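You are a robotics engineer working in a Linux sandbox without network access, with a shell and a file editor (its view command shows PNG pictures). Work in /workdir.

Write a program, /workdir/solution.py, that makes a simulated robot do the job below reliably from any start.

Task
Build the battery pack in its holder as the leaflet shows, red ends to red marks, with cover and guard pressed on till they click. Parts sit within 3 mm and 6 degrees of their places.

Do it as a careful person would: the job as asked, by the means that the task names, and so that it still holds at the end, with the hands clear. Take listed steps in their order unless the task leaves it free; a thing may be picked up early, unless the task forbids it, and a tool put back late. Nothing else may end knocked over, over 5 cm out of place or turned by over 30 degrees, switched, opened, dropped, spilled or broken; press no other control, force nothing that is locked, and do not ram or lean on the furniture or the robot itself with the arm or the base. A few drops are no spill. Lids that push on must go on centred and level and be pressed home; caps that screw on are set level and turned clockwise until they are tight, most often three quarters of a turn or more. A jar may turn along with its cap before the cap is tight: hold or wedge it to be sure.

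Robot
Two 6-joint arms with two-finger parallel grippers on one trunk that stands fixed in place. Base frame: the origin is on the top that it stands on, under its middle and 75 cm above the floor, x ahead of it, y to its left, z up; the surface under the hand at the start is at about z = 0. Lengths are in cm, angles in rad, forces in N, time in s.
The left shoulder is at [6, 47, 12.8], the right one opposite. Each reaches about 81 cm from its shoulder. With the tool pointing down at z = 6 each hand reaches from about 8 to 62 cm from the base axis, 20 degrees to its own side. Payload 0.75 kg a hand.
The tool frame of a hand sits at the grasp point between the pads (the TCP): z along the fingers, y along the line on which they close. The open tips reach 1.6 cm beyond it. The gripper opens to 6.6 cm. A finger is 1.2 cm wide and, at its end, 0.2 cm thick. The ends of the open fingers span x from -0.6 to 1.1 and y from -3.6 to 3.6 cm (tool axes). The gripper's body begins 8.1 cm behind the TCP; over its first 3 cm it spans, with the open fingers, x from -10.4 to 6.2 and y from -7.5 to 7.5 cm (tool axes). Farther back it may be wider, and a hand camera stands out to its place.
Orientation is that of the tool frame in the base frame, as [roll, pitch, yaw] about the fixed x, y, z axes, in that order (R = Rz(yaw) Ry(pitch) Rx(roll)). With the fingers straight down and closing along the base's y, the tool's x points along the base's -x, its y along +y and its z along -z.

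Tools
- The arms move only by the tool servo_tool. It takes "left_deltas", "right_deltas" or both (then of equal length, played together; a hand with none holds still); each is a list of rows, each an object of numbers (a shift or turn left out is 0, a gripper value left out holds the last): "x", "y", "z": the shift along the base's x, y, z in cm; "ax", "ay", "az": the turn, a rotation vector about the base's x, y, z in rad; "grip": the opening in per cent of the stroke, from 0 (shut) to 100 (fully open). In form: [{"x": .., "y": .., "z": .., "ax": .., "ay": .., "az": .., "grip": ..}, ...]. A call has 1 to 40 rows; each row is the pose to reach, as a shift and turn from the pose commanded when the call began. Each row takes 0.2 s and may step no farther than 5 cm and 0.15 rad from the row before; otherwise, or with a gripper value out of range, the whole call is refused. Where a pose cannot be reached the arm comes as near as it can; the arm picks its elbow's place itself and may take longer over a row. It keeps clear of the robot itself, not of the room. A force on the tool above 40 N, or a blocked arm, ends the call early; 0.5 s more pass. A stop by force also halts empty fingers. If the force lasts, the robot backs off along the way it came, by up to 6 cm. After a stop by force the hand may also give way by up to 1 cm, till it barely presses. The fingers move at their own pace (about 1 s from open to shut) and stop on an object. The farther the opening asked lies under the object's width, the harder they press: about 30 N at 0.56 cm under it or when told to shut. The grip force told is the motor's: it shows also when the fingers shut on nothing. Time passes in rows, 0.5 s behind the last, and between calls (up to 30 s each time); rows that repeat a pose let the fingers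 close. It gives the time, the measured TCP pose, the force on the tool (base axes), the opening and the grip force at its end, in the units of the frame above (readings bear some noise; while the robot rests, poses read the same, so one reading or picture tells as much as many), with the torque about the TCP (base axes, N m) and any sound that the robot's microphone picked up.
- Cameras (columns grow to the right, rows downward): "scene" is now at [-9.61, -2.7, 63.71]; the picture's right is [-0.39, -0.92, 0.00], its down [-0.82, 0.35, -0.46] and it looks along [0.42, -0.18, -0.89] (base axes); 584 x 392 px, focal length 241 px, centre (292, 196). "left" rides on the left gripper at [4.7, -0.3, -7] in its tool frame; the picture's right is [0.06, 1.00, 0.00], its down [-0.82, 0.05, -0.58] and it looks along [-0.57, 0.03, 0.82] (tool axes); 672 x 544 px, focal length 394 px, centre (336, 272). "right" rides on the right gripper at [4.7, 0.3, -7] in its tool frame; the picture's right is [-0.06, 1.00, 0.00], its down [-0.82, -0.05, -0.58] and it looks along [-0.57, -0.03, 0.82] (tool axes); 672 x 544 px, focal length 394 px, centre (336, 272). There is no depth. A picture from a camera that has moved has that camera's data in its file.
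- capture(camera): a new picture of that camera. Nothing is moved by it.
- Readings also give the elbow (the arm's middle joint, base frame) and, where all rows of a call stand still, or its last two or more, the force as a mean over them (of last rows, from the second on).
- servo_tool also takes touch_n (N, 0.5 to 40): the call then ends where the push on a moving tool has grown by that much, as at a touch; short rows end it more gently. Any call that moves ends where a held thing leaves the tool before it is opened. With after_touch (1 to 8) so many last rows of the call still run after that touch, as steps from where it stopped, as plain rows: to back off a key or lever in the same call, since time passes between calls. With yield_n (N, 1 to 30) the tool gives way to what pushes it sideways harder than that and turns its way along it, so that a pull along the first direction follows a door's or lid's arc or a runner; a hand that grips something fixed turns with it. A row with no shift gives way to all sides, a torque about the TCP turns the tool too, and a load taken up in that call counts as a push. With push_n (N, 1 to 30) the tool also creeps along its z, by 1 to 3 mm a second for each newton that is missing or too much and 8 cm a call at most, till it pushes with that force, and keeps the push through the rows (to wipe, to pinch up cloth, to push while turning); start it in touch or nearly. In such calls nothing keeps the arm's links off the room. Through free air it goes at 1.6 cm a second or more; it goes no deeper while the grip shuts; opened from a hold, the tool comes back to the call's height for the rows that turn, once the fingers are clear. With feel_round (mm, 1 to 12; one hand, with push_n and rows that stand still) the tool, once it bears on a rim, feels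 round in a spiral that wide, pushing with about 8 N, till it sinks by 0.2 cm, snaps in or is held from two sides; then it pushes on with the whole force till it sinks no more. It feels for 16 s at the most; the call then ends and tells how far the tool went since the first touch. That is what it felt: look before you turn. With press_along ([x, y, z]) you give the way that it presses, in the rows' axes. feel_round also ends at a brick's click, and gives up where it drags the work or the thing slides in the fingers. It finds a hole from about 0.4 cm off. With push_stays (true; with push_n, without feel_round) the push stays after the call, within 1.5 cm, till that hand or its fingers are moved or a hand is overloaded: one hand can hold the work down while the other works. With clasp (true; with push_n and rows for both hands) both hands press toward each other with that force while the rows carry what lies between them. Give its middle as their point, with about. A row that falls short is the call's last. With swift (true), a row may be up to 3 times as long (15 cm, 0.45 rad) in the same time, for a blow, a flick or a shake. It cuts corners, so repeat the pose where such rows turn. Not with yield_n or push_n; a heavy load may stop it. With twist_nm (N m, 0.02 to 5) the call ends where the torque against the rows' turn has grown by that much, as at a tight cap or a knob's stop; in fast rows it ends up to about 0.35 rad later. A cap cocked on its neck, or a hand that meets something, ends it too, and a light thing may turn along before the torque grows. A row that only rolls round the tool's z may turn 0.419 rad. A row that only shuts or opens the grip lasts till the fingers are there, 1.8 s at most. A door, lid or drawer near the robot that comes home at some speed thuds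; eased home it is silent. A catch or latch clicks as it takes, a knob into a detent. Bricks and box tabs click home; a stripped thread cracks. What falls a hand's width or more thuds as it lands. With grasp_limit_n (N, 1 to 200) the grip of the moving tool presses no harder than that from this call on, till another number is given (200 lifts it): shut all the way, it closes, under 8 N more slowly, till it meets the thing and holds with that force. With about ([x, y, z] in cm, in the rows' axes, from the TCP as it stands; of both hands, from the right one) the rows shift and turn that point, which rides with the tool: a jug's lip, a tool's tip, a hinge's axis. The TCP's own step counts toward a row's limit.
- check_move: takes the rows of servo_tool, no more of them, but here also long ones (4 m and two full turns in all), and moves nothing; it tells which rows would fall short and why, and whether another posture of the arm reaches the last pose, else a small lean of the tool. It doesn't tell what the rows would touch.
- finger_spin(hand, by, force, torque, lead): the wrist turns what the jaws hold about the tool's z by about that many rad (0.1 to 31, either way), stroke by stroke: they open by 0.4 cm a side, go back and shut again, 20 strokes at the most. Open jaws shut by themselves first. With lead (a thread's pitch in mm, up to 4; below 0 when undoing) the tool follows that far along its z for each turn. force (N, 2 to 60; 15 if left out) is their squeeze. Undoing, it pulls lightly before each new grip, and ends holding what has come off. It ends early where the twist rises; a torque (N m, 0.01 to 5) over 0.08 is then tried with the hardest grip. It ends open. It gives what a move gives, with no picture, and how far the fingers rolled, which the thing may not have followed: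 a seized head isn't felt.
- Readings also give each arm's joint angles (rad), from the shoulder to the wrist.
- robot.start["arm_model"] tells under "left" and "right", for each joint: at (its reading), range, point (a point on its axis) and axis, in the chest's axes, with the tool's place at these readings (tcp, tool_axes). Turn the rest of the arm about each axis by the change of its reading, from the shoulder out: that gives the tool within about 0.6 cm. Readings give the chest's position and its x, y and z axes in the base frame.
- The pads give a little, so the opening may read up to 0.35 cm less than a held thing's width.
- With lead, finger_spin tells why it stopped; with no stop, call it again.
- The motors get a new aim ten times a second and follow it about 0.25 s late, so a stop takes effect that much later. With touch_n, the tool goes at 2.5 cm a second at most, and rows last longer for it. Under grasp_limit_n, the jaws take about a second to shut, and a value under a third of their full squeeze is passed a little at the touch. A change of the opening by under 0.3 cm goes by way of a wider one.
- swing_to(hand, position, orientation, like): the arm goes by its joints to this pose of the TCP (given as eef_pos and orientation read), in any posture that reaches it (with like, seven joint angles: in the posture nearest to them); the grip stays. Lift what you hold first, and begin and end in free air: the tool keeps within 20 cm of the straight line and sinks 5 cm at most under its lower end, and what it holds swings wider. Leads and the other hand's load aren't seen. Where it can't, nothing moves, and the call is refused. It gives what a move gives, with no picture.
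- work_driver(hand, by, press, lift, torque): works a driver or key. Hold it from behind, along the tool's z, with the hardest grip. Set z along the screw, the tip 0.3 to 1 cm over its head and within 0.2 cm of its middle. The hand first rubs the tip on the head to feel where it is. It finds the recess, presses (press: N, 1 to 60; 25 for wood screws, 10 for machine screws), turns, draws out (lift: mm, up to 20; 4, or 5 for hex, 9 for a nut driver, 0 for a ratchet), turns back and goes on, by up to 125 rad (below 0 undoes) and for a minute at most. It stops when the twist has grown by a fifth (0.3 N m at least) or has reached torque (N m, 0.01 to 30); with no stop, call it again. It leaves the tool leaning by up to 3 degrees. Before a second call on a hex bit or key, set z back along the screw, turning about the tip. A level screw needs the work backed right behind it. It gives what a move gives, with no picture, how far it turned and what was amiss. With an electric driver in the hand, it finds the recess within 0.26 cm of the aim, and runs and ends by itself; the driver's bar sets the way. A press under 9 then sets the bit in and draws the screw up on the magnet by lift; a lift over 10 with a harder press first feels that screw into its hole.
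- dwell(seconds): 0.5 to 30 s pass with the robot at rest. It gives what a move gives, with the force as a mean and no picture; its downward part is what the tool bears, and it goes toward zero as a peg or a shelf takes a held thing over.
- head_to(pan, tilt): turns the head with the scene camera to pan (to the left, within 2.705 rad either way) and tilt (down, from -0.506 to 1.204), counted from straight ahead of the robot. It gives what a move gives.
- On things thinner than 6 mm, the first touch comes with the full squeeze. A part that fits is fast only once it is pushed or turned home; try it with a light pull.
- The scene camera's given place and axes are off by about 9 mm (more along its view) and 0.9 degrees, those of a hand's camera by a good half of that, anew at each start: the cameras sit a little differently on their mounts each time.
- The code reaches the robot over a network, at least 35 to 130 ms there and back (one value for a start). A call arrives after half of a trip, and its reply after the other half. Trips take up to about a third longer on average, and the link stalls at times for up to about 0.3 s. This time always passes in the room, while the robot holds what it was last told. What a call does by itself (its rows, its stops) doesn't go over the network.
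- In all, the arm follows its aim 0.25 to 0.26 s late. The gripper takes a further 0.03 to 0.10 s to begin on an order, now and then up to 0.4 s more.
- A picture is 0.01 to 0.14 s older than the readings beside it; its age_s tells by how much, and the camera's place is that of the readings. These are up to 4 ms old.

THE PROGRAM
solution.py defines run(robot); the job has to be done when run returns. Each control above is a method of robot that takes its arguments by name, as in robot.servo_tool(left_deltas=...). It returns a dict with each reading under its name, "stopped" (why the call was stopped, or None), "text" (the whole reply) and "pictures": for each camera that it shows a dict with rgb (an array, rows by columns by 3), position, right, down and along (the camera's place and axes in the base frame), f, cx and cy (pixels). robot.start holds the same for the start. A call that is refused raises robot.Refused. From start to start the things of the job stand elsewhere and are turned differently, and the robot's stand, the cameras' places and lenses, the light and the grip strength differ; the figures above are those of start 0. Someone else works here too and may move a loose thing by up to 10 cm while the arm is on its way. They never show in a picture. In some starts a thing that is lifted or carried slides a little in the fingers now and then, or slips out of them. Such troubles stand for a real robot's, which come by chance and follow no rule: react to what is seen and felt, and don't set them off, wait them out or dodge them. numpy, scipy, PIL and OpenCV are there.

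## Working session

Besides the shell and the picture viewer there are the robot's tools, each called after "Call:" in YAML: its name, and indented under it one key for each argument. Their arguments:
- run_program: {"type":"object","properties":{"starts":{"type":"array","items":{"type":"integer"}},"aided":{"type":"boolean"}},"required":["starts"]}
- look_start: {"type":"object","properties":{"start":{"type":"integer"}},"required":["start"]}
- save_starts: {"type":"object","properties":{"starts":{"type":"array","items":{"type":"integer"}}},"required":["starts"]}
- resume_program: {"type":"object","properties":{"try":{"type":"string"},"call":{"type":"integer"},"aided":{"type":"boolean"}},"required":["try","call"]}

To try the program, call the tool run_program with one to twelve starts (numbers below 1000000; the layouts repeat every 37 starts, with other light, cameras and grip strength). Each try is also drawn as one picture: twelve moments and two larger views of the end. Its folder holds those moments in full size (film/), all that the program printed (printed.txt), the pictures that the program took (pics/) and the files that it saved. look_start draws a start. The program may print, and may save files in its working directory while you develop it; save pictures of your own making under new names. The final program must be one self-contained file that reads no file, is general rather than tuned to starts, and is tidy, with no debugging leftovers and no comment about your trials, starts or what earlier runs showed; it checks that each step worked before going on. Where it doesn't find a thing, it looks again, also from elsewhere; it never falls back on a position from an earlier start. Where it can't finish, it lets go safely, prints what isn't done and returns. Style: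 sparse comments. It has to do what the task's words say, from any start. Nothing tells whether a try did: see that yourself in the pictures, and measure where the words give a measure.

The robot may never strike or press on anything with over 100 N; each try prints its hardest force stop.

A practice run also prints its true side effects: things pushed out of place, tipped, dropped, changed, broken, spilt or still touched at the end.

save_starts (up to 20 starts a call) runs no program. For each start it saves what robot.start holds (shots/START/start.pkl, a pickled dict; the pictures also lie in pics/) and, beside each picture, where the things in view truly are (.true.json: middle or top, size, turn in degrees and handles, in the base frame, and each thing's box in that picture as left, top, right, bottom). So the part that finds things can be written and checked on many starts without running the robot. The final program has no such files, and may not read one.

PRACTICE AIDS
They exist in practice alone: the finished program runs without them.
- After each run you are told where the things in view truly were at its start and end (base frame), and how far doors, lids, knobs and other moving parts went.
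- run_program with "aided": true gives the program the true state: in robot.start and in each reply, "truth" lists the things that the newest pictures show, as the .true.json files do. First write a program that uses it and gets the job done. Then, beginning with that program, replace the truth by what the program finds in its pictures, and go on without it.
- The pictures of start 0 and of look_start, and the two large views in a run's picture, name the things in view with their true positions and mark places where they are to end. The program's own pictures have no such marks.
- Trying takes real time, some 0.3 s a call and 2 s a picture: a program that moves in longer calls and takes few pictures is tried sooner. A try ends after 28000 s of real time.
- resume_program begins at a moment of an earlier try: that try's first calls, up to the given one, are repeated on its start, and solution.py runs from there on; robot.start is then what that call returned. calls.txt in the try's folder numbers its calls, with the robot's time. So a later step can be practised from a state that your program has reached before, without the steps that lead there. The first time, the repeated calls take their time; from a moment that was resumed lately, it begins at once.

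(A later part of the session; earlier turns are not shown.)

```bash
cd /workdir; for r in 018_start1 018_start15 018_start32; do echo $r; grep "TOUCH\|TRIAL\|plan\|CHECK.*zzz\|entered\|held cover" runs/$r/printed.txt | cut -c1-130; done; grep "held guard" runs/018_start1/printed.txt | cut -c1-130 | head -8
```

```text
018_start1
  90.4 plan cover right 0.03 pick [-0.37  0.    5.75 -3.14  0.    0.  ] width 3.16 True
  93.6 plan cover right 0.0 pick [-0.37  0.    5.75 -3.14  0.    0.  ] width 3.16 True
 117.7 held cover q=0.77 n=123 f012_015 at [26.39 -3.4   8.85] d [-0.02  0.01 -0.09  0.    0.06 -0.03]
 122.7 held cover q=0.80 n=122 f013_017 at [26.52 -3.4   5.72] d [-0.01  0.   -0.    0.    0.06 -0.06]
 139.4 entered cover [-0.06  0.01  0.01  0.35 -0.75  0.  ] [ 1.9  2.3 10.7]
 144.6 plan guard right 0.04 pick [ 0.    0.37  1.9  -2.22  2.22  0.  ] width 3.3 True
 150.9 plan guard right 0.0 pick [0.37 0.   1.9  0.   3.14 0.  ] width 3.9 True
 186.1 TOUCH 0 0 [-0.03 -0.04  1.05 -0.02  0.04 -0.03] [1.7 2.9 2.1]
 188.1 TRIAL 0 0 [-0.04  0.01  0.81 -0.02  0.03  0.  ] [0.2 0.  1.7]
 201.6 TOUCH 0.1 0 [ 0.09 -0.02  1.07  0.13 -0.33  0.23] [0.3 1.1 1.6]
 203.6 TRIAL 0.1 0 [ 0.08 -0.03  0.81  0.24 -0.33  0.21] [1.6 1.5 2.4]
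 218.2 TOUCH -0.1 0 [-0.09  0.02  1.26 -0.03 -0.21  0.06] [-1.4 -1.   6.9]
 219.3 TRIAL -0.1 0 [-0.04  0.11  1.22  0.26 -0.27  0.05] [ 1.9  1.5 13.7]
 233.9 TOUCH 0 0.1 [ 0.02  0.11  1.16  0.07  0.13 -0.3 ] [-0.8 -2.9  1.7]
 236.0 TRIAL 0 0.1 [ 0.05  0.16  1.12  0.3   0.14 -0.36] [ 1.   2.6 10.7]
 248.7 TOUCH 0 -0.1 [ 0.06 -0.13  1.19 -0.48 -0.6  -0.12] [1.5 0.9 3.6]
 250.8 TRIAL 0 -0.1 [ 0.07 -0.08  0.87 -0.36 -0.61  0.02] [1.6 1.2 2.1]
 268.4 TOUCH 0.2 0 [ 0.22  0.02  1.16 -0.22  0.59  0.16] [1.8 2.7 8.3]
 269.4 TRIAL 0.2 0 [ 0.21  0.07  1.15 -0.03  0.58  0.44] [ 2.5  3.4 11.7]
 291.7 TOUCH -0.2 0 [-0.28  0.01  1.17 -0.55  0.16 -0.09] [-1.  -0.7  2. ]
 293.8 TRIAL -0.2 0 [-0.21  0.11  1.14 -0.25  0.04  0.02] [ 1.4  3.5 13.1]
 308.4 TOUCH 0 0.2 [ 0.02  0.18  1.14 -0.23  0.02  0.04] [-0.4 -1.   3.4]
 309.4 TRIAL 0 0.2 [ 0.05  0.23  1.11 -0.05 -0.09  0.03] [ 2.2  3.1 12.4]
 328.0 TOUCH 0 -0.2 [ 0.07 -0.16  1.15 -0.18  0.1   0.08] [-0.3 -1.6  5.7]
 331.2 TRIAL 0 -0.2 [ 0.08 -0.09  1.14  0.05 -0.01  0.07] [ 0.7 -0.4 13.6]
 370.9 entered guard [-0.04  0.05  0.07  2.36 -0.44  0.06] [1.  3.3 1.5]
018_start15
  88.2 plan cover right 0.02 pick [-0.   -0.37  5.75  2.22  2.22 -0.  ] width 2.58 True
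  91.1 plan cover right 0.0 pick [-0.   -0.37  5.75  2.22  2.22 -0.  ] width 2.58 True
 107.5 held cover q=0.77 n=124 f012_015 at [22.02 -3.59 10.33] d [ 0.02  0.03  0.05 -0.09 -0.   -0.58]
 113.3 held cover q=0.75 n=124 f013_017 at [21.91 -3.93  5.75] d [-0.   -0.   -0.01 -0.06 -0.   -0.11]
 125.5 entered cover [-0.    0.07  0.07  0.01  0.56 -0.21] [1.2 3.  5.7]
 130.2 plan guard right 1.84 pick [ 0.    0.83  1.85  2.06 -2.06  0.31] width 3.3 True
 141.8 plan guard right 1.39 pick [ 0.83  0.    1.85 -0.   -2.84 -0.  ] width 3.9 True
 179.8 TOUCH 0 0 [-0.    0.13  1.17  0.43  0.52 -0.25] [0.5 1.6 2.4]
 181.8 TRIAL 0 0 [-0.02  0.13  1.11  0.53  0.63 -0.35] [ 3.8  3.4 14.4]
 196.1 TOUCH 0.1 0 [ 0.17  0.07  1.13  0.21  0.56 -0.08] [0.8 2.6 3.3]
 198.0 TRIAL 0.1 0 [ 0.17  0.11  1.09  0.49  0.57 -0.28] [ 4.9  4.6 14.5]
 210.5 TOUCH -0.1 0 [-0.06 -0.04  1.03 -0.58  0.11  0.18] [2.6 0.9 2.9]
 211.5 TRIAL -0.1 0 [-0.05 -0.05  0.87 -0.47  0.11  0.15] [2.6 3.3 4.4]
 225.0 TOUCH 0 0.1 [-0.01  0.12  1.12  0.69  0.56 -0.18] [0.7 2.2 4.7]
 225.9 TRIAL 0 0.1 [-0.02  0.17  1.09  0.75  0.56 -0.19] [ 3.5  4.1 12.8]
 239.4 TOUCH 0 -0.1 [ 0.04 -0.14  1.11  0.59 -0.22 -0.17] [0.1 0.5 3. ]
 241.4 TRIAL 0 -0.1 [ 0.08 -0.07  0.83  0.82 -0.32 -0.24] [0.1 1.7 2.8]
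 263.2 TOUCH 0.2 0 [ 0.24  0.03  1.16  0.55  0.05 -0.1 ] [4.4 8.3 2.8]
 267.1 TRIAL 0.2 0 [ 0.3   0.14  1.19  1.33 -0.08 -0.08] [4.3 7.7 6.6]
 284.4 TOUCH -0.2 0 [-0.19  0.05  1.15 -0.3  -0.09 -0.06] [0.  1.6 3.5]
 286.3 TRIAL -0.2 0 [-0.17  0.07  1.05 -0.12 -0.08 -0.28] [ 1.9  5.  12.6]
 299.4 TOUCH 0 0.2 [-0.04  0.22  1.11 -0.69  0.12  0.05] [1.8 0.3 2.1]
 301.4 TRIAL 0 0.2 [-0.06  0.28  1.07 -0.53  0.19 -0.11] [ 3.2  2.8 13.1]
 319.4 TOUCH 0 -0.2 [-0.1  -0.22  1.13 -0.06  0.85 -0.16] [ 2.6  4.5 11.2]
 320.4 TRIAL 0 -0.2 [-0.08 -0.18  1.13  0.12  0.74 -0.15] [ 1.4  1.8 11.7]
 342.4 entered guard [ 0.03 -0.02 -0.14 -0.03 -0.96  0.03] [1.5 1.5 7.8]
018_start32
  87.5 plan cover right 0.02 pick [-0.37  0.    5.75 -3.14  0.    0.  ] width 3.16 True
  89.9 plan cover right 0.0 pick [-0.37  0.    5.75 -3.14  0.    0.  ] width 3.16 True
 112.8 held cover q=0.72 n=107 f012_015 at [27.45 -3.99  8.71] d [ 0.02 -0.04 -0.04 -0.56 -0.07 -0.09]
 119.3 held cover q=0.59 n=107 f013_017 at [27.27 -4.22  5.81] d [ 0.01 -0.01  0.01  0.    0.    0.23]
 138.2 entered cover [ 0.06 -0.01  0.07  0.85  0.07 -0.15] [0.4 2.7 9.5]
 143.9 plan guard right 2.0 pick [-0.   -1.03  1.78 -1.97 -1.97 -0.45] width 3.3 True
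 150.2 plan guard right 1.39 pick [ 0.83  0.    1.85 -0.   -2.84 -0.  ] width 3.9 True
 181.6 TOUCH 0 0 [ 0.05 -0.02  1.05 -0.09 -0.49 -0.25] [2.2 3.2 2.2]
 184.6 TRIAL 0 0 [ 0.06  0.02  0.75 -0.2  -0.54 -0.5 ] [-0.1 -1.9  0.5]
 207.5 TOUCH 0.1 0 [ 0.09  0.    1.31 -0.17 -0.12  0.31] [ 4.5  6.1 -0.2]
 213.4 TRIAL 0.1 0 [ 0.07  0.24  1.18  1.32 -0.5   0.09] [6.6 9.3 7.1]
 238.9 TOUCH -0.1 0 [-0.04  0.    1.34  0.48 -0.5  -0.01] [ 1.8  4.6 -1. ]
 242.8 TRIAL -0.1 0 [-0.01  0.04  0.85  0.98 -0.78 -0.27] [6.9 9.3 1.1]
 254.5 TOUCH 0 0.1 [-0.1   0.06  1.15 -0.39 -0.23  0.23] [-2.1 -3.5  0. ]
 256.6 TRIAL 0 0.1 [-0.08  0.12  1.1  -0.06 -0.46 -0.04] [ 4.1  3.2 15.7]
 271.3 TOUCH 0 -0.1 [-0.1  -0.17  1.16  0.15  0.88 -0.17] [0.9 2.8 8.3]
 272.3 TRIAL 0 -0.1 [-0.09 -0.14  1.16  0.2   0.82 -0.19] [ 3.2  2.7 13.7]
 290.0 TOUCH 0.2 0 [ 0.17  0.08  1.19 -0.21 -0.1   0.27] [2.8 2.3 5.6]
 291.0 TRIAL 0.2 0 [0.14 0.1  1.16 0.   0.08 0.21] [ 6.7  7.4 14.3]
 303.6 TOUCH -0.2 0 [-0.21  0.04  1.15 -0.3   0.19  0.12] [3.1 3.9 5.8]
 304.6 TRIAL -0.2 0 [-0.23  0.08  1.13 -0.19  0.19  0.15] [ 4.8  4.3 11.3]
 321.2 TOUCH 0 0.2 [ 0.09  0.24  1.13 -0.17 -0.02 -0.04] [1.8 3.  5.9]
 323.2 TRIAL 0 0.2 [ 0.1   0.25  1.09 -0.28 -0.13 -0.75] [ 5.4  6.  15.5]
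 336.1 TOUCH 0 -0.2 [ 0.02 -0.14  1.14  0.29  0.99 -0.07] [3.8 3.2 9.4]
 337.1 TRIAL 0 -0.2 [ 0.03 -0.06  1.12  0.56  1.06 -0.04] [ 3.3  2.7 12.6]
 356.0 entered guard [ 0.07 -0.01 -0.17  0.41  0.47 -0.14] [1.4 2.2 5.6]
 169.4 held guard q=0.78 n=172 f017_022 at [26.33 -3.2  10.51] d [-0.03  0.    0.02  0.26  0.44 -0.32]
 175.2 held guard q=0.78 n=169 f018_024 at [26.38 -3.4   7.95] d [ 0.   -0.    0.   -0.2  -0.27  0.08]
 191.2 held guard q=0.80 n=172 f019_026 at [26.56 -3.16 10.53] d [-0.    0.   -0.    0.17  0.4  -0.02]
 196.8 held guard q=0.77 n=172 f020_028 at [26.53 -3.34  8.08] d [ 0.   -0.    0.   -0.11 -0.38 -0.  ]
 206.7 held guard q=0.79 n=171 f021_030 at [26.47 -3.01 10.7 ] d [-0.    0.   -0.    0.12  0.28  0.01]
 211.4 held guard q=0.78 n=171 f022_032 at [26.27 -3.38  8.11] d [ 0.   -0.    0.   -0.21 -0.32  0.02]
 222.3 held guard q=0.78 n=172 f023_034 at [26.61 -3.36 10.35] d [-0.01 -0.   -0.15  0.02  0.49 -0.04]
 228.1 held guard q=0.80 n=172 f024_036 at [26.4  -3.23  8.07] d [ 0.    0.    0.   -0.09 -0.35  0.12]
```

```bash
cd /workdir; ls; wc -l src/*.py; cat dev/build.py; cat src/e_arm.py
```

```text
dev
pics
runs
shots
solution.py
src
start0
tmp
   76 src/a_geom.py
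   94 src/b_models.py
  250 src/c_vision.py
   57 src/d_parts.py
  319 src/e_arm.py
  575 src/f_job.py
 1371 total
import sys,glob,re
dev='final' not in sys.argv
s=''.join(open(f).read() for f in sorted(glob.glob('/workdir/src/*.py')))
if dev:
    s=re.sub(r'(?m)^(\s*)#D ',r'\1',s)+open('/workdir/dev/hooks.py').read()
    for f in sys.argv[1:]: s+='\n'+open(f).read()
else:
    s=re.sub(r'(?m)^\s*#D .*\n','',s)
compile(s,'solution.py','exec')
open('/workdir/solution.py','w').write(s)
print(len(s.split('\n')),'lines')


# ---------------------------------------------------------------- arms

DOWN = turn(y=PI)
JOINT_LOW = np.array([-3.054, -1.815, 0.6, -3.054, 0.25, -3.054])
JOINT_HIGH = np.array([3.054, 1.221, 3.106, 3.054, 2.199, 3.054])
LEAST_REVERSAL = np.array([0.002, 0.003, 0.003, 0.0015, 0.0015, 0.003])
OPEN, TIP, WRIST, PLUMB = 6.6, np.array([0.37, 0.0, 1.6]), np.array([0.0, 0.0, -19.97]), np.array([0.0, 0.0, -1.0])
# Expected errors of the joints' zeros, the arm's foot, the fingers' place on the wrist and the case's x, y and yaw.
ERROR_SIGMA = np.r_[0.015, 0.015, 0.015, 0.05, 0.03, 0.03, [0.3] * 3, [0.009] * 3, [0.08] * 3, [0.004] * 3, 3.0, 3.0, 0.1]


class Trouble(Exception):
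    pass


class Dropped(Exception):
    pass


def joints_to_pose(q):
    return (turn(z=q[0]) @ turn(y=q[1]) @ shift(6, 0, 30) @ turn(y=q[2]) @ shift(z=30)
            @ turn(z=q[3]) @ turn(y=q[4]) @ turn(z=q[5]) @ shift(*-WRIST))


def pose_to_joints(T):
    """Joint angles for a tool pose in the shoulder's frame; out of reach, the elbow comes out straight."""
    wrist, upper, offset = apply(T, WRIST), np.hypot(6, 30), np.arctan2(6, 30)
    d, waist, slope = norm(wrist), np.arctan2(wrist[1], wrist[0]), np.arctan2(norm(wrist[:2]), wrist[2])
    first = slope - np.arccos(np.clip((upper ** 2 + d * d - 900) / (2 * upper * d), -1, 1))
    second = slope + np.arccos(np.clip((900 + d * d - upper ** 2) / (60 * d), -1, 1))
    M = inv(turn(z=waist) @ turn(y=second)) @ T
    return np.array([waist, first - offset, second - first + offset,
                     np.arctan2(M[1, 2], M[0, 2]), np.arccos(np.clip(M[2, 2], -1, 1)), np.arctan2(M[2, 1], -M[2, 0])])


def between(A, B, share):
    return moved(A, gap(A, B) * share)


def raised(T, height):
    return shift(z=height) @ T


def pivoted(angle):
    """A turn about the line between the fingertips."""
    return shift(*TIP) @ turn(y=angle) @ shift(*-TIP)


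def line(A, B, step=2.5):
    v = gap(A, B)
    count = int(max(norm(v[:3]) / step, norm(v[3:]) / 0.11)) + 1
    return [between(A, B, (i + 1) / count) for i in range(count)]


def rows_to(start, targets, most_turn, opening=None):
    """Rows for up to 40 of the targets, as far as they stay within most_turn of start."""
    grip = {} if opening is None else {'grip': float(np.clip(opening / OPEN * 100, 0, 100))}
    rows, last = [], np.zeros(3)
    for T in targets[:40]:
        v = gap(start, T)
        last = min((v[3:], v[3:] - 2 * PI * unit(v[3:])), key=lambda w: norm(w - last))
        if norm(last) > most_turn:
            break
        rows.append(dict(zip(('x', 'y', 'z', 'ax', 'ay', 'az'), map(float, np.r_[v[:3], last])), **grip))
    return rows


def hand_points(opening):
    """Points on the outside of the fingers, the gripper's body and its camera, in the tool frame."""
    h = np.array([0, 0.8, 1.6, 2.6, 4, 6, 8])
    fingers = [np.column_stack([x, side * np.minimum(opening / 2 + 0.2 + 0.44 * h, 7.5), 1.6 - h])
               for x in (-0.12 - 0.37 * h, 0.37 - 0.08 * h, 0.86 + 0.2 * h) for side in (-1, 1)]
    body = [(x, side * y, z) for side in (-1, 1)
            for x, y, z in ((-10.4, 3, -8.1), (-5, 7.5, -8.1), (3, 7.5, -8.1), (7.5, 2.2, -6.5), (3.5, 2.2, -6))]
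    return np.vstack(fingers + [body])


class Link:
    """The robot with its latest readings, and a count of the clicks heard."""

    def __init__(self, robot):
        self.robot, self.reply, self.clicks = robot, robot.start, 0

    def servo(self, **arguments):
        self.reply = self.robot.servo_tool(**arguments)
        self.clicks += any(sound in self.reply['text'] for sound in ('snap', 'click'))
        #D dev_servo(self, arguments)
        #D if self.reply['stopped'] or any(w in self.reply['text'].lower() for w in ('sound','click','thud','hear')): log('REPLY', self.reply['stopped'], [l for l in self.reply['text'].split('\n') if any(w in l.lower() for w in ('sound','click','thud','hear'))])
        return self.reply['stopped']

    def picture(self, camera):
        return self.robot.capture(camera=camera)['pictures'][camera]


class Arm:
    """One arm. Poses are true ones: the readings corrected by what its camera has shown of the case."""

    def __init__(self, link, name):
        self.link, self.name = link, name
        self.shoulder = shift(6, 47 if name == 'left' else -47, 12.8)
        self.home = self.shoulder @ shift(19, 0, 2) @ DOWN
        self.errors, self.sightings, self.case_guess = np.zeros(len(ERROR_SIGMA)), [], np.eye(4)
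        self.slack, self.load = np.zeros(6), None
        view = View(link.reply['pictures'][name])
        self.table, self.finger_views = None, []
        self.mount = self.told_mount = inv(self.reading()) @ view.pose
        self.fit_fingers(view)

    def reading(self):
        T = shift(*self.link.reply[self.name + '_eef_pos'])
        T[:3, :3] = Rotation.from_euler('xyz', self.link.reply[self.name + '_orientation']).as_matrix()
        return T

    def opening(self):
        return self.link.reply[self.name + '_gripper_width']

    def force(self):
        return np.array(self.link.reply[self.name + '_wrist_force'])

    def joints(self):
        return pose_to_joints(inv(self.shoulder) @ self.reading())

    def true_pose(self, q, e):
        return self.shoulder @ to_pose(e[6:12]) @ joints_to_pose(q + e[:6]) @ to_pose(e[12:18])

    def tool(self):
        return self.true_pose(self.joints(), self.errors)

    def case(self, e=None):
        return self.case_guess @ flat(*(self.errors if e is None else e)[18:])

    def aim(self, T):
        """The joint readings at which the tool is at T."""
        e = self.errors
        return pose_to_joints(inv(self.shoulder @ to_pose(e[6:12])) @ T @ inv(to_pose(e[12:18]))) - e[:6]

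    def fit_fingers(self, view):
        """Finds where the camera really sits on the hand from the fingers' outlines."""
        self.finger_views.append((view, self.opening()))
        prior, fits = inv(self.told_mount), []
        for T in [inv(self.mount)] + [shift(z=z) @ prior for z in (-0.8, 0.8)]:
            for reach in (45, 30, 18, 9, 4, 2.5):
                edges = [FingerEdges(v, T, opening, reach) for v, opening in self.finger_views]
                T, _ = adjust(edges, T, prior, spread(0.5, 0.5, 0.5, 0.004, 0.004, 0.004), reach)
            fits.append((sum((e.weight * (np.abs(e.misses(T)) < 0.7)).sum() for e in edges), T))
        self.mount = inv(max(fits, key=lambda f: f[0])[1])
        #D log(self.name, 'fingers', [int(f[0]) for f in fits], 'of', 140 * len(edges), to_vector(prior @ self.mount) * DEG)

    def look(self):
        view = View(self.link.picture(self.name), self.table)
        if self.table is None:
            self.table = view.table
        if self.load is None and len(self.finger_views) < 5:
            self.fit_fingers(copy.deepcopy(view))
        view.pose = self.tool() @ self.mount
        hide_fingers(view, inv(self.mount), self.opening())
        #D dev_view(self, view)
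        return view

    def calibrate(self, view, found):
        """Takes in a sighting of the case and moves the view to where the camera then is."""
        scatter = np.linalg.inv(0.3 * found.told + 1e-3 * np.eye(6)) + np.linalg.inv(spread(*[0.05] * 3, *[0.003] * 3))
        self.sightings.append((self.joints(), inv(found.pose) @ view.pose, np.linalg.cholesky(np.linalg.inv(scatter)).T))
        recent = self.sightings[:4] + self.sightings[4:][-8:]

        def misses(e):
            return np.concatenate([e / ERROR_SIGMA] + [
                trust @ to_vector(seen @ inv(self.true_pose(q, e) @ self.mount) @ self.case(e)) for q, seen, trust in recent])

        for _ in range(3 if len(recent) < 5 else 1):
            miss = misses(self.errors)
            slope = np.column_stack([misses(self.errors + 1e-6 * d) - miss for d in np.eye(len(ERROR_SIGMA))]) * 1e6
            self.errors = self.errors - np.linalg.lstsq(slope, miss, rcond=None)[0]
        view.pose = self.tool() @ self.mount
        #D log('  calib', self.name, 'chi', round(norm(misses(self.errors)), 1), 'local', to_vector(inv(self.case()) @ view.pose @ inv(self.sightings[-1][1])) * DEG, *(['dq', self.errors[:6] * 57.3, 'case', self.case()[:2, 3]] if len(recent) < 5 else []))
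        return view.pose @ inv(self.sightings[-1][1])

    def strain(self, T):
        """How awkward the pose is for this arm: infinite if out of reach, large close to its own foot or the trunk."""
        q = self.aim(T)
        if np.any(q < JOINT_LOW + 0.05) or np.any(q > JOINT_HIGH - 0.07):
            return np.inf
        room = norm(apply(inv(self.shoulder) @ T, [0, 0, -5])[:2]) - 2 * min(1.0, abs(np.sin(q[5])) / 0.7)
        trunk = norm(apply(T, [(-9, 0, -9), (6, 0, -7), (0, 6, -8), (0, -6, -8)])[:, :2]).min()
        return (3 * max(0, 1.0 - q[2]) + 3 * max(0, abs(q[5]) - 2.75)
                + 0.3 * max(0, 16.5 - room) + 2 * max(0, 14.6 - room) + 0.4 * max(0, 7 - trunk))

    def can(self, path):
        """Whether the robot finds the path in reach and clear of itself."""
        picks = np.unique(np.linspace(0, len(path) - 1, 40).round().astype(int))
        rows = rows_to(self.reading(), [self.shoulder @ joints_to_pose(self.aim(path[i])) for i in picks], 5.2)
        try:
            text = self.link.robot.check_move(**{self.name + '_deltas': rows})['text']
        except self.link.robot.Refused as refusal:
            #D log('CHECK refused', refusal)
            return False
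        #D if 'fall short' in text: log('CHECK', len(rows), text[:60], '...', text[text.find('('):][:150])
        return 'fall short' not in text

    def leaning(self, T, way=PLUMB):
        """T, leant slightly about the fingertips so that the wrist need only move along way: the big joints stick."""
        tips, wrist = apply(T, [TIP, WRIST])
        aside = apply(self.tool(), WRIST) - wrist
        aside -= (aside @ way) * way
        if norm(aside) > 0.35:
            return T
        return shift(*tips) @ turn(*np.cross(wrist - tips, aside) / norm(wrist - tips) ** 2) @ shift(*-tips) @ T

    def servo(self, rows):
        """Plays the rows; gives whether they ran to their end."""
        stopped = self.link.servo(**{self.name + '_deltas': rows})
        if stopped:
            self.slack = np.zeros(6)
        if self.load is not None and self.opening() < self.load.width - 0.6:
            raise Dropped
        return not stopped

    def move(self, path, opening=None):
        """Follows the path from where the tool is, taking up each joint's friction whenever it reverses."""
        start, turned, slack, targets = self.reading(), self.joints(), self.slack, []
        play = np.array([3, 8 + 0.19 * norm(start[:2, 3] - self.shoulder[:2, 3]), 4.5, 3, 3, 3]) / 1000
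        for T in path:
            q = self.aim(T)
            turns = np.abs(q - turned) > LEAST_REVERSAL
            slack = np.where(turns, np.sign(q - turned), slack)
            turned = np.where(turns | ((q - turned) * slack >= 0), q, turned)
            targets += line(targets[-1] if targets else start, self.shoulder @ joints_to_pose(turned + play * (slack - self.slack)), 4.8)
        self.slack = slack
        targets.append(targets[-1])
        while targets:
            rows = rows_to(start, targets, 2.9, opening)
            if not self.servo(rows):
                return False
            start, targets = targets[len(rows) - 1], targets[len(rows):]
        return True

    def grip(self, opening):
        self.servo(rows_to(DOWN, [DOWN] * 4, 1, opening))

    def unbend(self):
        """Lifts the hand by the shoulder and turns the joints back from their limits."""
        q = self.joints()
        run = np.clip(q - [0, 0.2, 0, 0, 0, 0], JOINT_LOW + 0.25, JOINT_HIGH - 0.25) - q
        self.move([self.true_pose(q + share * run, self.errors) for share in np.linspace(0.2, 1, 5)])

    def settle(self, T, within, tries, way=PLUMB):
        """Corrects the tool toward T; along way it may stay a little off."""
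        for _ in range(tries):
            along = gap(T, self.tool())[:3] @ way
            goal = self.leaning(shift(*way * along * (abs(along) < 0.25)) @ T, way)
            v = gap(self.tool(), goal)
            if norm(v[:3]) < within and norm(v[3:]) < 0.006 + 0.05 * within:
                break
            self.move(line(self.tool(), goal))
        #D if within < 0.2: log('  settle', _, gap(self.tool(), T) * DEG)

    def creep(self, goal, limit, step, way=PLUMB, steer=True):
        """Goes to goal along way in short steps till a force resists or something clicks; gives the distance left."""
        free, clicks = None, self.link.clicks
        for _ in range(int(norm(gap(self.tool(), goal)[:3]) / step + limit / 2) + 4):
            here = self.tool()
            left = gap(here, goal)[:3] @ way
            if left < 0.05 or self.link.clicks > clicks:
                break
            ahead = self.leaning(shift(*-way * max(0, left - step)) @ goal, way) if steer else shift(*way * min(left, step)) @ here
            if not self.move([ahead]):
                break
            push = -self.force() @ way
            free = np.clip(push, 1.5, 6.0) if free is None else free
            #D log('  creep', gap(self.tool(), goal) * DEG, 'F', self.force(), 'w', self.opening())
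            if push - free > limit and gap(here, self.tool())[:3] @ way < 0.6 * min(left, step):
                break
        return gap(self.tool(), goal)[:3] @ way

    def sweep(self, A, B):
        """A straight path on which the tool turns the way that its wrist can."""
        ends = []
        for T in (A, B):
            q, axis = self.aim(T), np.cross(PLUMB, T[:3, 2])
            tilt = unit(axis) * np.arccos(np.clip(-T[2, 2], -1, 1))
            yaw = yaw_of(turn(*-tilt) @ T @ DOWN)
            ends.append(np.r_[T[:3, 3], tilt[:2], q[0] - q[5] + wrap(yaw - q[0] + q[5])])
        run = ends[1] - ends[0]
        count = int(max(norm(run[:3]) / 2.5, norm(run[3:]) / 0.1)) + 1
        return [shift(*v[:3]) @ turn(*v[3:5]) @ turn(z=v[5]) @ DOWN
                for v in ends[0] + np.outer(np.arange(1, count + 1) / count, run)]

    def facing(self, point, spin, back, aside, far):
        """The tool pointing at a point from far away, leant back toward the shoulder and aside, and spun about itself."""
        waist = np.arctan2(*(point[:2] - self.shoulder[:2, 3])[::-1])
        return shift(*point) @ turn(z=waist) @ turn(aside, -back) @ turn(z=spin) @ DOWN @ shift(z=-far)

    def lowest(self, T, swing=0.0):
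        """Height of the lowest point of the hand and its load, which may swing this far between the pads."""
        points = [apply(T, hand_points(OPEN if self.load is None else self.opening()))]
        if self.load is not None:
            points += [apply(T @ pivoted(a) @ self.load.held, self.load.kind.model.corners) for a in (-swing, swing)]
        return np.vstack(points)[:, 2].min()

    def above(self, T, floor):
        """T raised till hand and load are over floor, and drawn in or out as far as the reach demands."""
        high = raised(T, max(0.0, floor - self.lowest(T, 0.4)))
        out = unit((T[:3, 3] - self.shoulder[:3, 3]) * [1, 1, 0])
        return min((shift(*(out * d)) @ high for d in (0, -1, -2, -3, -4.5, 1.5, 3)),
                   key=lambda U: self.strain(U) + 0.7 * norm(U[:3, 3] - high[:3, 3]))

    def routes(self, start, goal, floor):
        """Paths to goal that cross above floor: the straight one, and some by way of open places."""
        A, B = self.above(start, floor), self.above(goal, floor)
        across = self.sweep(A, B)
        yield line(start, A) + across + line(B, goal)
        for (x, y), share in itertools.product(((22, 20), (18, 32), (26, 8)), (0.5, 0.0, 1.0)):
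            via = across[int(share * (len(across) - 1))].copy()
            q = self.aim(via)
            via[:2, 3] = x, y * np.sign(self.shoulder[1, 3])
            via = moved(via, np.r_[0, 0, 0, 0, 0, self.aim(via)[0] - q[0]])
            yield line(start, A) + self.sweep(A, via) + self.sweep(via, B) + line(B, goal)
```

```bash
cd /workdir; sed -n 1,330p src/f_job.py
```

```text
# ---------------------------------------------------------------- the job

Plan = namedtuple('Plan', 'cost arm pick hold width opening target final')
LYING = spread(1.0, 1.0, 0.5, 0.003, 0.003, 0.2)
ASKEW = spread(1.0, 1.0, 1.0, 0.15, 0.15, 0.2)
TABLE_MIDDLE, TABLE_RADIUS = (22.0, 0.0), 58.0
MAP = shift(-20, -80)
# Heights over its seat at which a part clears the pack and at which it can catch on it.
GUIDES = {'cell': (0.87, 0.87), 'clamp': (1.45, 1.45), 'board': (0.55, 0.55), 'cover': (3.3, 1.0), 'guard': (1.3, 1.3)}
SNAPPING = (COVER, GUARD)


class Part:
    """A loose part: its pose on the table or, once held, in the tool frame."""

    def __init__(self, kind, pose):
        self.kind, self.pose, self.held, self.width, self.handled = kind, pose, None, None, False


def differs(kind, A, B, distance, angle):
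    return norm(A[:3, 3] - B[:3, 3]) > distance or abs(wrap(yaw_of(inv(A) @ B), kind.period)) > angle


def dipped(hold, along, lift):
    """A cell's pose from its seat with the end far from the fingers dipped; along and lift tell where that end is."""
    end = -np.sign(apply(hold, TIP)[1])
    return shift(0, end * (3.25 + along), lift) @ turn(x=-end * 0.16) @ shift(0, -end * 3.25)


def by_post(seat):
    return abs(seat[1, 3]) > 1.5 * PITCH


class Job:
    def __init__(self, robot):
        self.link = Link(robot)
        self.arms = [Arm(self.link, name) for name in ('left', 'right')]
        self.case, self.pack, self.top = None, CASE.model, PIN_Z
        self.scene_error, self.leaflet_distance = np.eye(4), None
        self.loose, self.seated, self.solids, self.red_votes = [], [], [], np.zeros(5)

    # -------- getting about

    def clearance(self, points):
        """Distance on the table from the leaflets' feet, negative behind them."""
        x, y = np.clip(apply(inv(self.scene_error @ MAP), points)[:, :2], 0, 159).astype(int).T
        return self.leaflet_distance[y, x]

    def things(self, but=None):
        return [(p.kind.model, p.pose) for p in self.loose if p is not but] + [(self.pack, self.case)] * (self.case is not None)

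    def crowding(self, T, opening, but=None):
        """How closely the hand at T comes to the table, the leaflets and other things."""
        points = apply(T, hand_points(opening))
        cost = 5 * max(0, 1.2 - points[-10:, 2].min()) + 10 * max(0, -points[:, 2].min())
        if self.leaflet_distance is not None:
            cost += 0.6 * max(0, 3.5 - (self.clearance(points) + 0.25 * points[:, 2]).min())
        low = points[points[:, 2] < self.floor()]
        for model, pose in self.things(but):
            if len(low) and norm(pose[:3, 3] - T[:3, 3]) < 22:
                room = model.distance(apply(inv(pose), low)).min()
                cost += 1.5 * max(0, 0.7 - room) + 6 * max(0, -room)
        return cost

    def floor(self):
        return max(self.top, COVER.model.high[:, 2].max()) + 2.2

    def route(self, arm, goal, then=()):
        routes = []
        for path in arm.routes(arm.tool(), goal, self.floor()):
            cost = max(min(arm.strain(T), 50) + self.crowding(T, 4.0) for T in path[::2] + path[-1:])
            if cost < 1 and not routes and arm.can(path + list(then)):
                return path
            routes.append((cost + 0.02 * len(path), path))
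        routes.sort(key=lambda r: r[0])
        return next((path for cost, path in routes[:4] if cost < 50 and arm.can(path + list(then))), None)

    def travel(self, arm, goal, opening=None):
        for other in self.arms:
            if other is not arm and goal is not arm.home:
                self.park(other)
        for _ in range(3):
            if arm.strain(arm.tool()) == np.inf:
                arm.unbend()
            path = self.route(arm, goal)
            if path is None:
                return False
            if arm.move(path, opening):
                arm.settle(goal, 0.5, 2)
                return True
        return False

    def park(self, arm):
        if norm(arm.tool()[:3, 3] - arm.home[:3, 3]) > 4 and not self.travel(arm, arm.home):
            raise Trouble(f'the {arm.name} arm finds no way back')

    def view_from(self, arm, grasp, opening=OPEN):
        """Goes to where the camera shows what the hand would hold at grasp."""
        out = unit((grasp[:3, 3] - arm.shoulder[:3, 3]) * [1, 1, 0])
        options = [(abs(x - 2) * 0.15 + abs(z - 7) * 0.2 + abs(d) * 0.25, shift(*(out * d)) @ raised(grasp @ shift(x=x), z))
                   for x in (2, 0, -2) for z in (7, 5.5) for d in (0, -2, 2, 4)]
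        options = sorted(((cost + arm.strain(T) + self.crowding(T, opening), T) for cost, T in options), key=lambda o: o[0])
        return any(self.travel(arm, T, opening) for cost, T in options[:5] if cost < 50)

    # -------- finding things

    def overview(self, pan=0.0):
        for arm in self.arms:
            self.park(arm)
        self.link.robot.head_to(pan=pan, tilt=1.08)
        view = View(self.link.picture('scene'))
        view.pose = self.scene_error @ view.pose
        #D dev_view(None, view)
        return view

    def map_leaflets(self, view):
        strange = (norm(unit(view.relative) - unit(np.ones(3))) > 0.04).astype(np.float32)
        strange = view.from_above(strange, MAP, 1.0, 160, 1.0)
        strange[:, :48] = 0
        mask = cv2.dilate((cv2.blur(strange, (7, 25)) > 0.9).astype(np.uint8), np.ones((25, 7), np.uint8))
        self.leaflet_distance = cv2.distanceTransform(1 - mask, cv2.DIST_L2, 3) - cv2.distanceTransform(mask, cv2.DIST_L2, 3)

    def on_holder(self, pose):
        return bool(np.all(np.abs(apply(inv(self.case), pose[:3, 3])[:2]) < CASE.model.half[:2] + 0.5))

    def candidates(self, view, kind, centre=TABLE_MIDDLE, radius=TABLE_RADIUS):
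        """Where this view may show such a part: first on the table, then fallen on the pack."""
        step = 0.35 if radius > 20 else 0.2
        poses = spot(view, kind, centre, radius, CRADLE_Z if kind is CELL else 0.0, step)
        poses = [p for p in poses if self.clearance(p[None, :3, 3])[0] > 1]
        if kind is CASE:
            return poses
        fallen = spot(view, kind, self.case[:2, 3], 11, 5.6 if kind is GUARD else 3.5, step)
        return [p for p in poses if not self.on_holder(p)] + [
            p for p in fallen if self.on_holder(p) and norm(p[:2, 3] - centre) < radius
            and all(differs(kind, p, self.case @ seat, 1.3, 0.3) for k, seat in self.seated if k is kind)]

    def lookouts(self):
        for pan in (0.0, 0.4, -0.4):
            yield self.overview(pan)
        for (x, y, yaw), arm in itertools.product(((20, 4, 0), (20, 26, 0), (30, 6, 2.6), (28, 28, 2.6), (26, 46, 0.5)), self.arms):
            side = np.sign(arm.shoulder[1, 3])
            if self.travel(arm, flat(x, side * y, -side * yaw, 17) @ DOWN, OPEN):
                yield arm.look()

    def search(self, kind):
        """Looks all over the table for a loose part of this kind."""
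        self.loose = [p for p in self.loose if p.kind is not kind]
        refuted = []
        for view in self.lookouts():
            parts = [Part(kind, p) for p in self.candidates(view, kind) if all(differs(kind, p, q, 2, 0.4) for q in refuted)]
            for part in parts[:2]:
                refuted.append(part.pose)
                if self.find(part):
                    self.loose += [part] + [p for p in parts[:5] if kind is CELL and p is not part and not self.on_holder(p.pose)]
                    return part
        raise Trouble(f'no loose {kind.name} is to be seen')

    def find_case(self):
        for pan in (0.0, 0.4, -0.4):
            view = self.overview(pan)
            self.map_leaflets(view)
            poses = self.candidates(view, CASE)
            if poses:
                self.case = poses[0]
                return view
        raise Trouble('the lower case is not to be seen')

    def survey(self, arm):
        """Looks at the case from several sides to learn the arm's errors."""
        arm.case_guess = self.case
        for stance in ((-0.3, 0.15, 0, 11), (-1.7, 0.45, 0.1, 9), (1.2, 0.15, 0.3, 9), (2.4, 0.25, -0.3, 9),
                       (0.4, 0.3, 0, 14), (-1.0, 0.3, -0.2, 12), (1.7, 0.3, 0, 12)):
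            if len(arm.sightings) >= 4:
                return
            if not self.travel(arm, arm.facing(apply(arm.case(), [0, 0, 2.5]), *stance), OPEN - 0.7 * (len(arm.sightings) % 3)):
                continue
            view = arm.look()
            starts = [arm.case()] if arm.sightings else []
            for _ in range(2):
                fits = [fit(view, self.pack, p, spread(2, 2, 2, 0.1, 0.1, 0.1), reaches=(30, 20, 12, 7, 4, 2.5)) for p in starts]
                #D for f in fits: dev_fit('survey', view, self.pack, f)
                good = [f for f in fits if f.quality > 0.55]
                if good:
                    arm.calibrate(view, max(good, key=lambda f: f.quality))
                    self.read_marks(view, arm.case())
                    break
                starts = [raised(p, z) for z in (0, -1.2, 1.2) for p in spot(view, CASE, self.case[:2, 3], 12, z, 0.25)[:1]]
        if len(arm.sightings) < 3:
            raise Trouble(f'the {arm.name} hand does not see the case')

    def read_marks(self, view, case):
        """Adds what this view shows of each slot's red mark to the votes for its side."""
        red = view.likeness()[RED]
        for side in (-1, 1):
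            for dy in (-0.35, 0.35):
                uv = view.project(apply(case, [(side * (MARK_X - 0.35), y + dy, 2.06) for y in SLOTS]))
                self.red_votes += side * view.sees(uv) * (view.sample(red, uv[None])[0] > 0.6)

    def begin(self):
        view = self.find_case()
        seen = self.case
        for arm in self.arms[::-1]:
            self.survey(arm)
            self.case = arm.case()
        if not np.all(self.red_votes):
            raise Trouble('the red marks are not to be seen')
        self.solids = CASE.model.solids + [disc(side * MARK_X, y, 0.7, (2.0, 2.06), RED) for y, side in zip(SLOTS, np.sign(self.red_votes))]
        self.pack = Model(self.solids)
        self.scene_error = shift(*(self.case[:3, 3] - seen[:3, 3]))
        view.pose = self.scene_error @ view.pose
        for kind, count in ((CELL, 5), (CLAMP, 1), (BOARD, 1), (COVER, 1), (GUARD, 1)):
            self.loose += [Part(kind, p) for p in self.candidates(view, kind)[:count] if not self.on_holder(p)]
        #D log('votes', self.red_votes, 'parts', [(p.kind.name, p.pose[:2, 3].round(1)) for p in self.loose])

    def locate(self, arm, part, radius):
        """Measures a loose part with the hand's camera; with a radius it is sought that far round."""
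        view, kind, others = arm.look(), part.kind, [(self.pack, arm.case())]
        starts, reaches = [part.pose], (10, 6, 3.5, 2.5)
        if radius:
            poses = self.candidates(view, kind, part.pose[:2, 3], radius)
            starts, reaches = sorted(poses, key=lambda p: norm(p[:3, 3] - part.pose[:3, 3]))[:4] + starts, (18, *reaches)
        for start in starts:
            fits = [fit(view, kind.model, start @ turn(z=yaw), LYING, others, reaches)
                    for yaw in ((0, PI / 2) if kind is GUARD and radius else (0,))]
            best = max(fits, key=lambda f: f.quality)
            if best.quality < 0.62 or self.on_holder(best.pose):
                fits = [fit(view, kind.model, start @ turn(x=tilt), ASKEW, others, reaches) for tilt in (0, 0.2, -0.2)]
                best = max([best] + [f for f in fits if f.quality > best.quality + 0.12], key=lambda f: f.quality)
            #D dev_fit('locate ' + kind.name, view, kind.model, best, others, part.pose)
            if best.quality > 0.55 and all(differs(kind, best.pose, arm.case() @ seat, 0.9, 0.3) for k, seat in self.seated if k is kind):
                if kind is CELL and radius:
                    step = shift(*(best.pose[:3, 3] - part.pose[:3, 3]))
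                    for other in self.loose:
                        if other.kind is CELL and other is not part and norm(step[:3, 3]) < 2:
                            other.pose = step @ other.pose
                part.pose = best.pose
                return True
        return False

    def nearest_arm(self, pose):
        return min(self.arms, key=lambda arm: norm(arm.home[:2, 3] - pose[:2, 3]))

    def find(self, part):
        """Looks for the part from close by, round where it is thought to be."""
        arm = self.nearest_arm(part.pose)
        for spin in (0.0, 2.0, -2.0):
            if self.view_from(arm, arm.facing(part.pose[:3, 3], spin, 0, 0, part.kind.tip + 2.5)) and self.locate(arm, part, 13):
                return True
        return False

    def watch(self, arm):
        """Measures the held part in the fingers and the case under it; gives the case's pose, or None without the part."""
        view, part, case = arm.look(), arm.load, arm.case()
        tool, kind, axes = arm.tool(), part.kind, np.kron(np.eye(2), part.held[:3, :3])

        clear = view.between_fingers() if kind in (CELL, CLAMP, GUARD) else view

        def measure(x, z, pitch, give):
            return fit(clear, kind.model, tool @ shift(x, 0, z) @ pivoted(pitch) @ part.held,
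                       axes.T @ spread(0.6, 0.06, 0.5, give / 15, give, 0.012) @ axes, [(self.pack, case)], (14, 8, 4, 2.5))

        best = unturned = measure(0, 0, 0, 0.2 if kind is GUARD else 0.002)
        for z, (x, pitch) in itertools.product((0, 0.6), ((0, 0), (0, 0.22), (0, -0.22), (0, 0.48), (0, -0.48), (0.7, 0), (-0.7, 0))):
            found = measure(x, z, pitch, 0.2)
            if found.quality > max(best.quality, unturned.quality + 0.08) and found.count > 0.5 * unturned.count:
                best = found
            if best.quality > 0.72:
                break
        #D dev_fit('held ' + kind.name, clear, kind.model, best, [(self.pack, case)], tool @ part.held)
        if best.quality < 0.4:
            return None
        part.held = inv(tool) @ best.pose
        return self.see_case(arm, view, [(kind.model, best.pose)])

    def see_case(self, arm, view, others=()):
        found = fit(view, self.pack, arm.case(), spread(0.2, 0.2, 0.2, 0.008, 0.008, 0.008), others, (10, 6, 3.5, 2.5))
        #D dev_fit('case', view, self.pack, found, others, arm.case())
        return arm.calibrate(view, found) if found.quality > 0.5 and found.count > 35 else arm.case()

    # -------- taking a part

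    def grasps(self, kind):
        """Ways to hold a part: cost, tool pose in the part's frame, width, offset from the middle and lean."""
        for (side, width), flip, offset, lean in itertools.product(
                enumerate(kind.widths), (0, PI), kind.offsets, (0, 0.15, -0.15, 0.3, -0.3, 0.45, -0.45, 0.6, -0.6)):
            hold = (turn(z=flip + (1 - side) * PI / 2) @ shift(offset, 0, kind.tip + 0.45 * abs(np.sin(lean)))
                    @ turn(y=lean) @ DOWN @ shift(*-TIP))
            yield 1.5 * abs(lean) + 4 * lean ** 2 + 0.3 * abs(offset) + 0.05 * (offset > 0), hold, width, offset, lean

    def plans(self, arm, part, targets, final):
        kind, dip = part.kind, final and part.kind is CELL
        skews = ([(2.5 * abs(a), turn(y=a)) for a in (0, 0.2, -0.2, 0.35, -0.35, 0.5, -0.5)] if kind is CELL else
                 [(6 * abs(a), turn(z=a)) for a in (0, 0.2, -0.2, 0.4, -0.4)])
        for cost, hold, width, offset, lean in self.grasps(kind):
            if dip and (not offset or by_post(targets[0]) and offset * lean <= 0):
                continue
            if final and (abs(lean) > 0.5 or kind is GUARD and offset):
                continue
            ends = [(max(arm.strain(T), arm.strain(raised(T, 4.5)) - 0.3) + 3 * abs(roll), target, turn(y=roll))
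                    for target in targets for roll in ((0, 0.12, -0.12, 0.24, -0.24) if dip else (0,))
                    for T in [arm.case() @ target @ (dipped(hold, 0, 0) if dip else np.eye(4)) @ turn(y=roll) @ hold]]
            strain, target, roll = min(ends, key=lambda e: e[0])
            if strain == np.inf:
                continue
            for extra, skew in skews:
                T = part.pose @ skew @ hold
                total = cost + extra + strain + arm.strain(T)
                if total < 20:
                    opening = width + (1.6 + 4 * abs(skew[0, 1]) if kind is not CELL else 0.5 if self.on_holder(part.pose) else 1.0)
                    total += self.crowding(T, opening, part) + 0.04 * norm(gap(arm.tool(), T)[3:])
                    yield Plan(total, arm, skew @ hold, roll @ hold, width, opening, target, final)

    def free_spot(self, arm, part):
        """Poses, in the case's frame, at which the arm can set the part down to grip it anew."""
        side = np.sign(arm.shoulder[1, 3])
        points = np.array([(x, side * y, 0) for x in range(14, 37, 2) for y in range(12, 42, 2)], float)
        room = np.min([model.distance(apply(inv(pose), points)) for model, pose in self.things(part)]
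                      + [self.clearance(points) - 4, norm(points[:, :2] - arm.shoulder[:2, 3]) - 15], axis=0)
        x, y, _ = points[room.argmax()]
        return [inv(arm.case()) @ flat(x, y, yaw, 0.9 * (part.kind is CELL)) for yaw in np.arange(4) * PI / 2]

    def choose(self, part, seats):
        plans = [plan for arm in self.arms for plan in self.plans(arm, part, seats, True)]
        if min([p.cost for p in plans], default=99) > 2.5:
            plans += [plan._replace(cost=plan.cost + 2.5) for arm in self.arms
                      for plan in self.plans(arm, part, self.free_spot(arm, part), False)]
        for plan in sorted(plans, key=lambda p: p.cost)[:60]:
```

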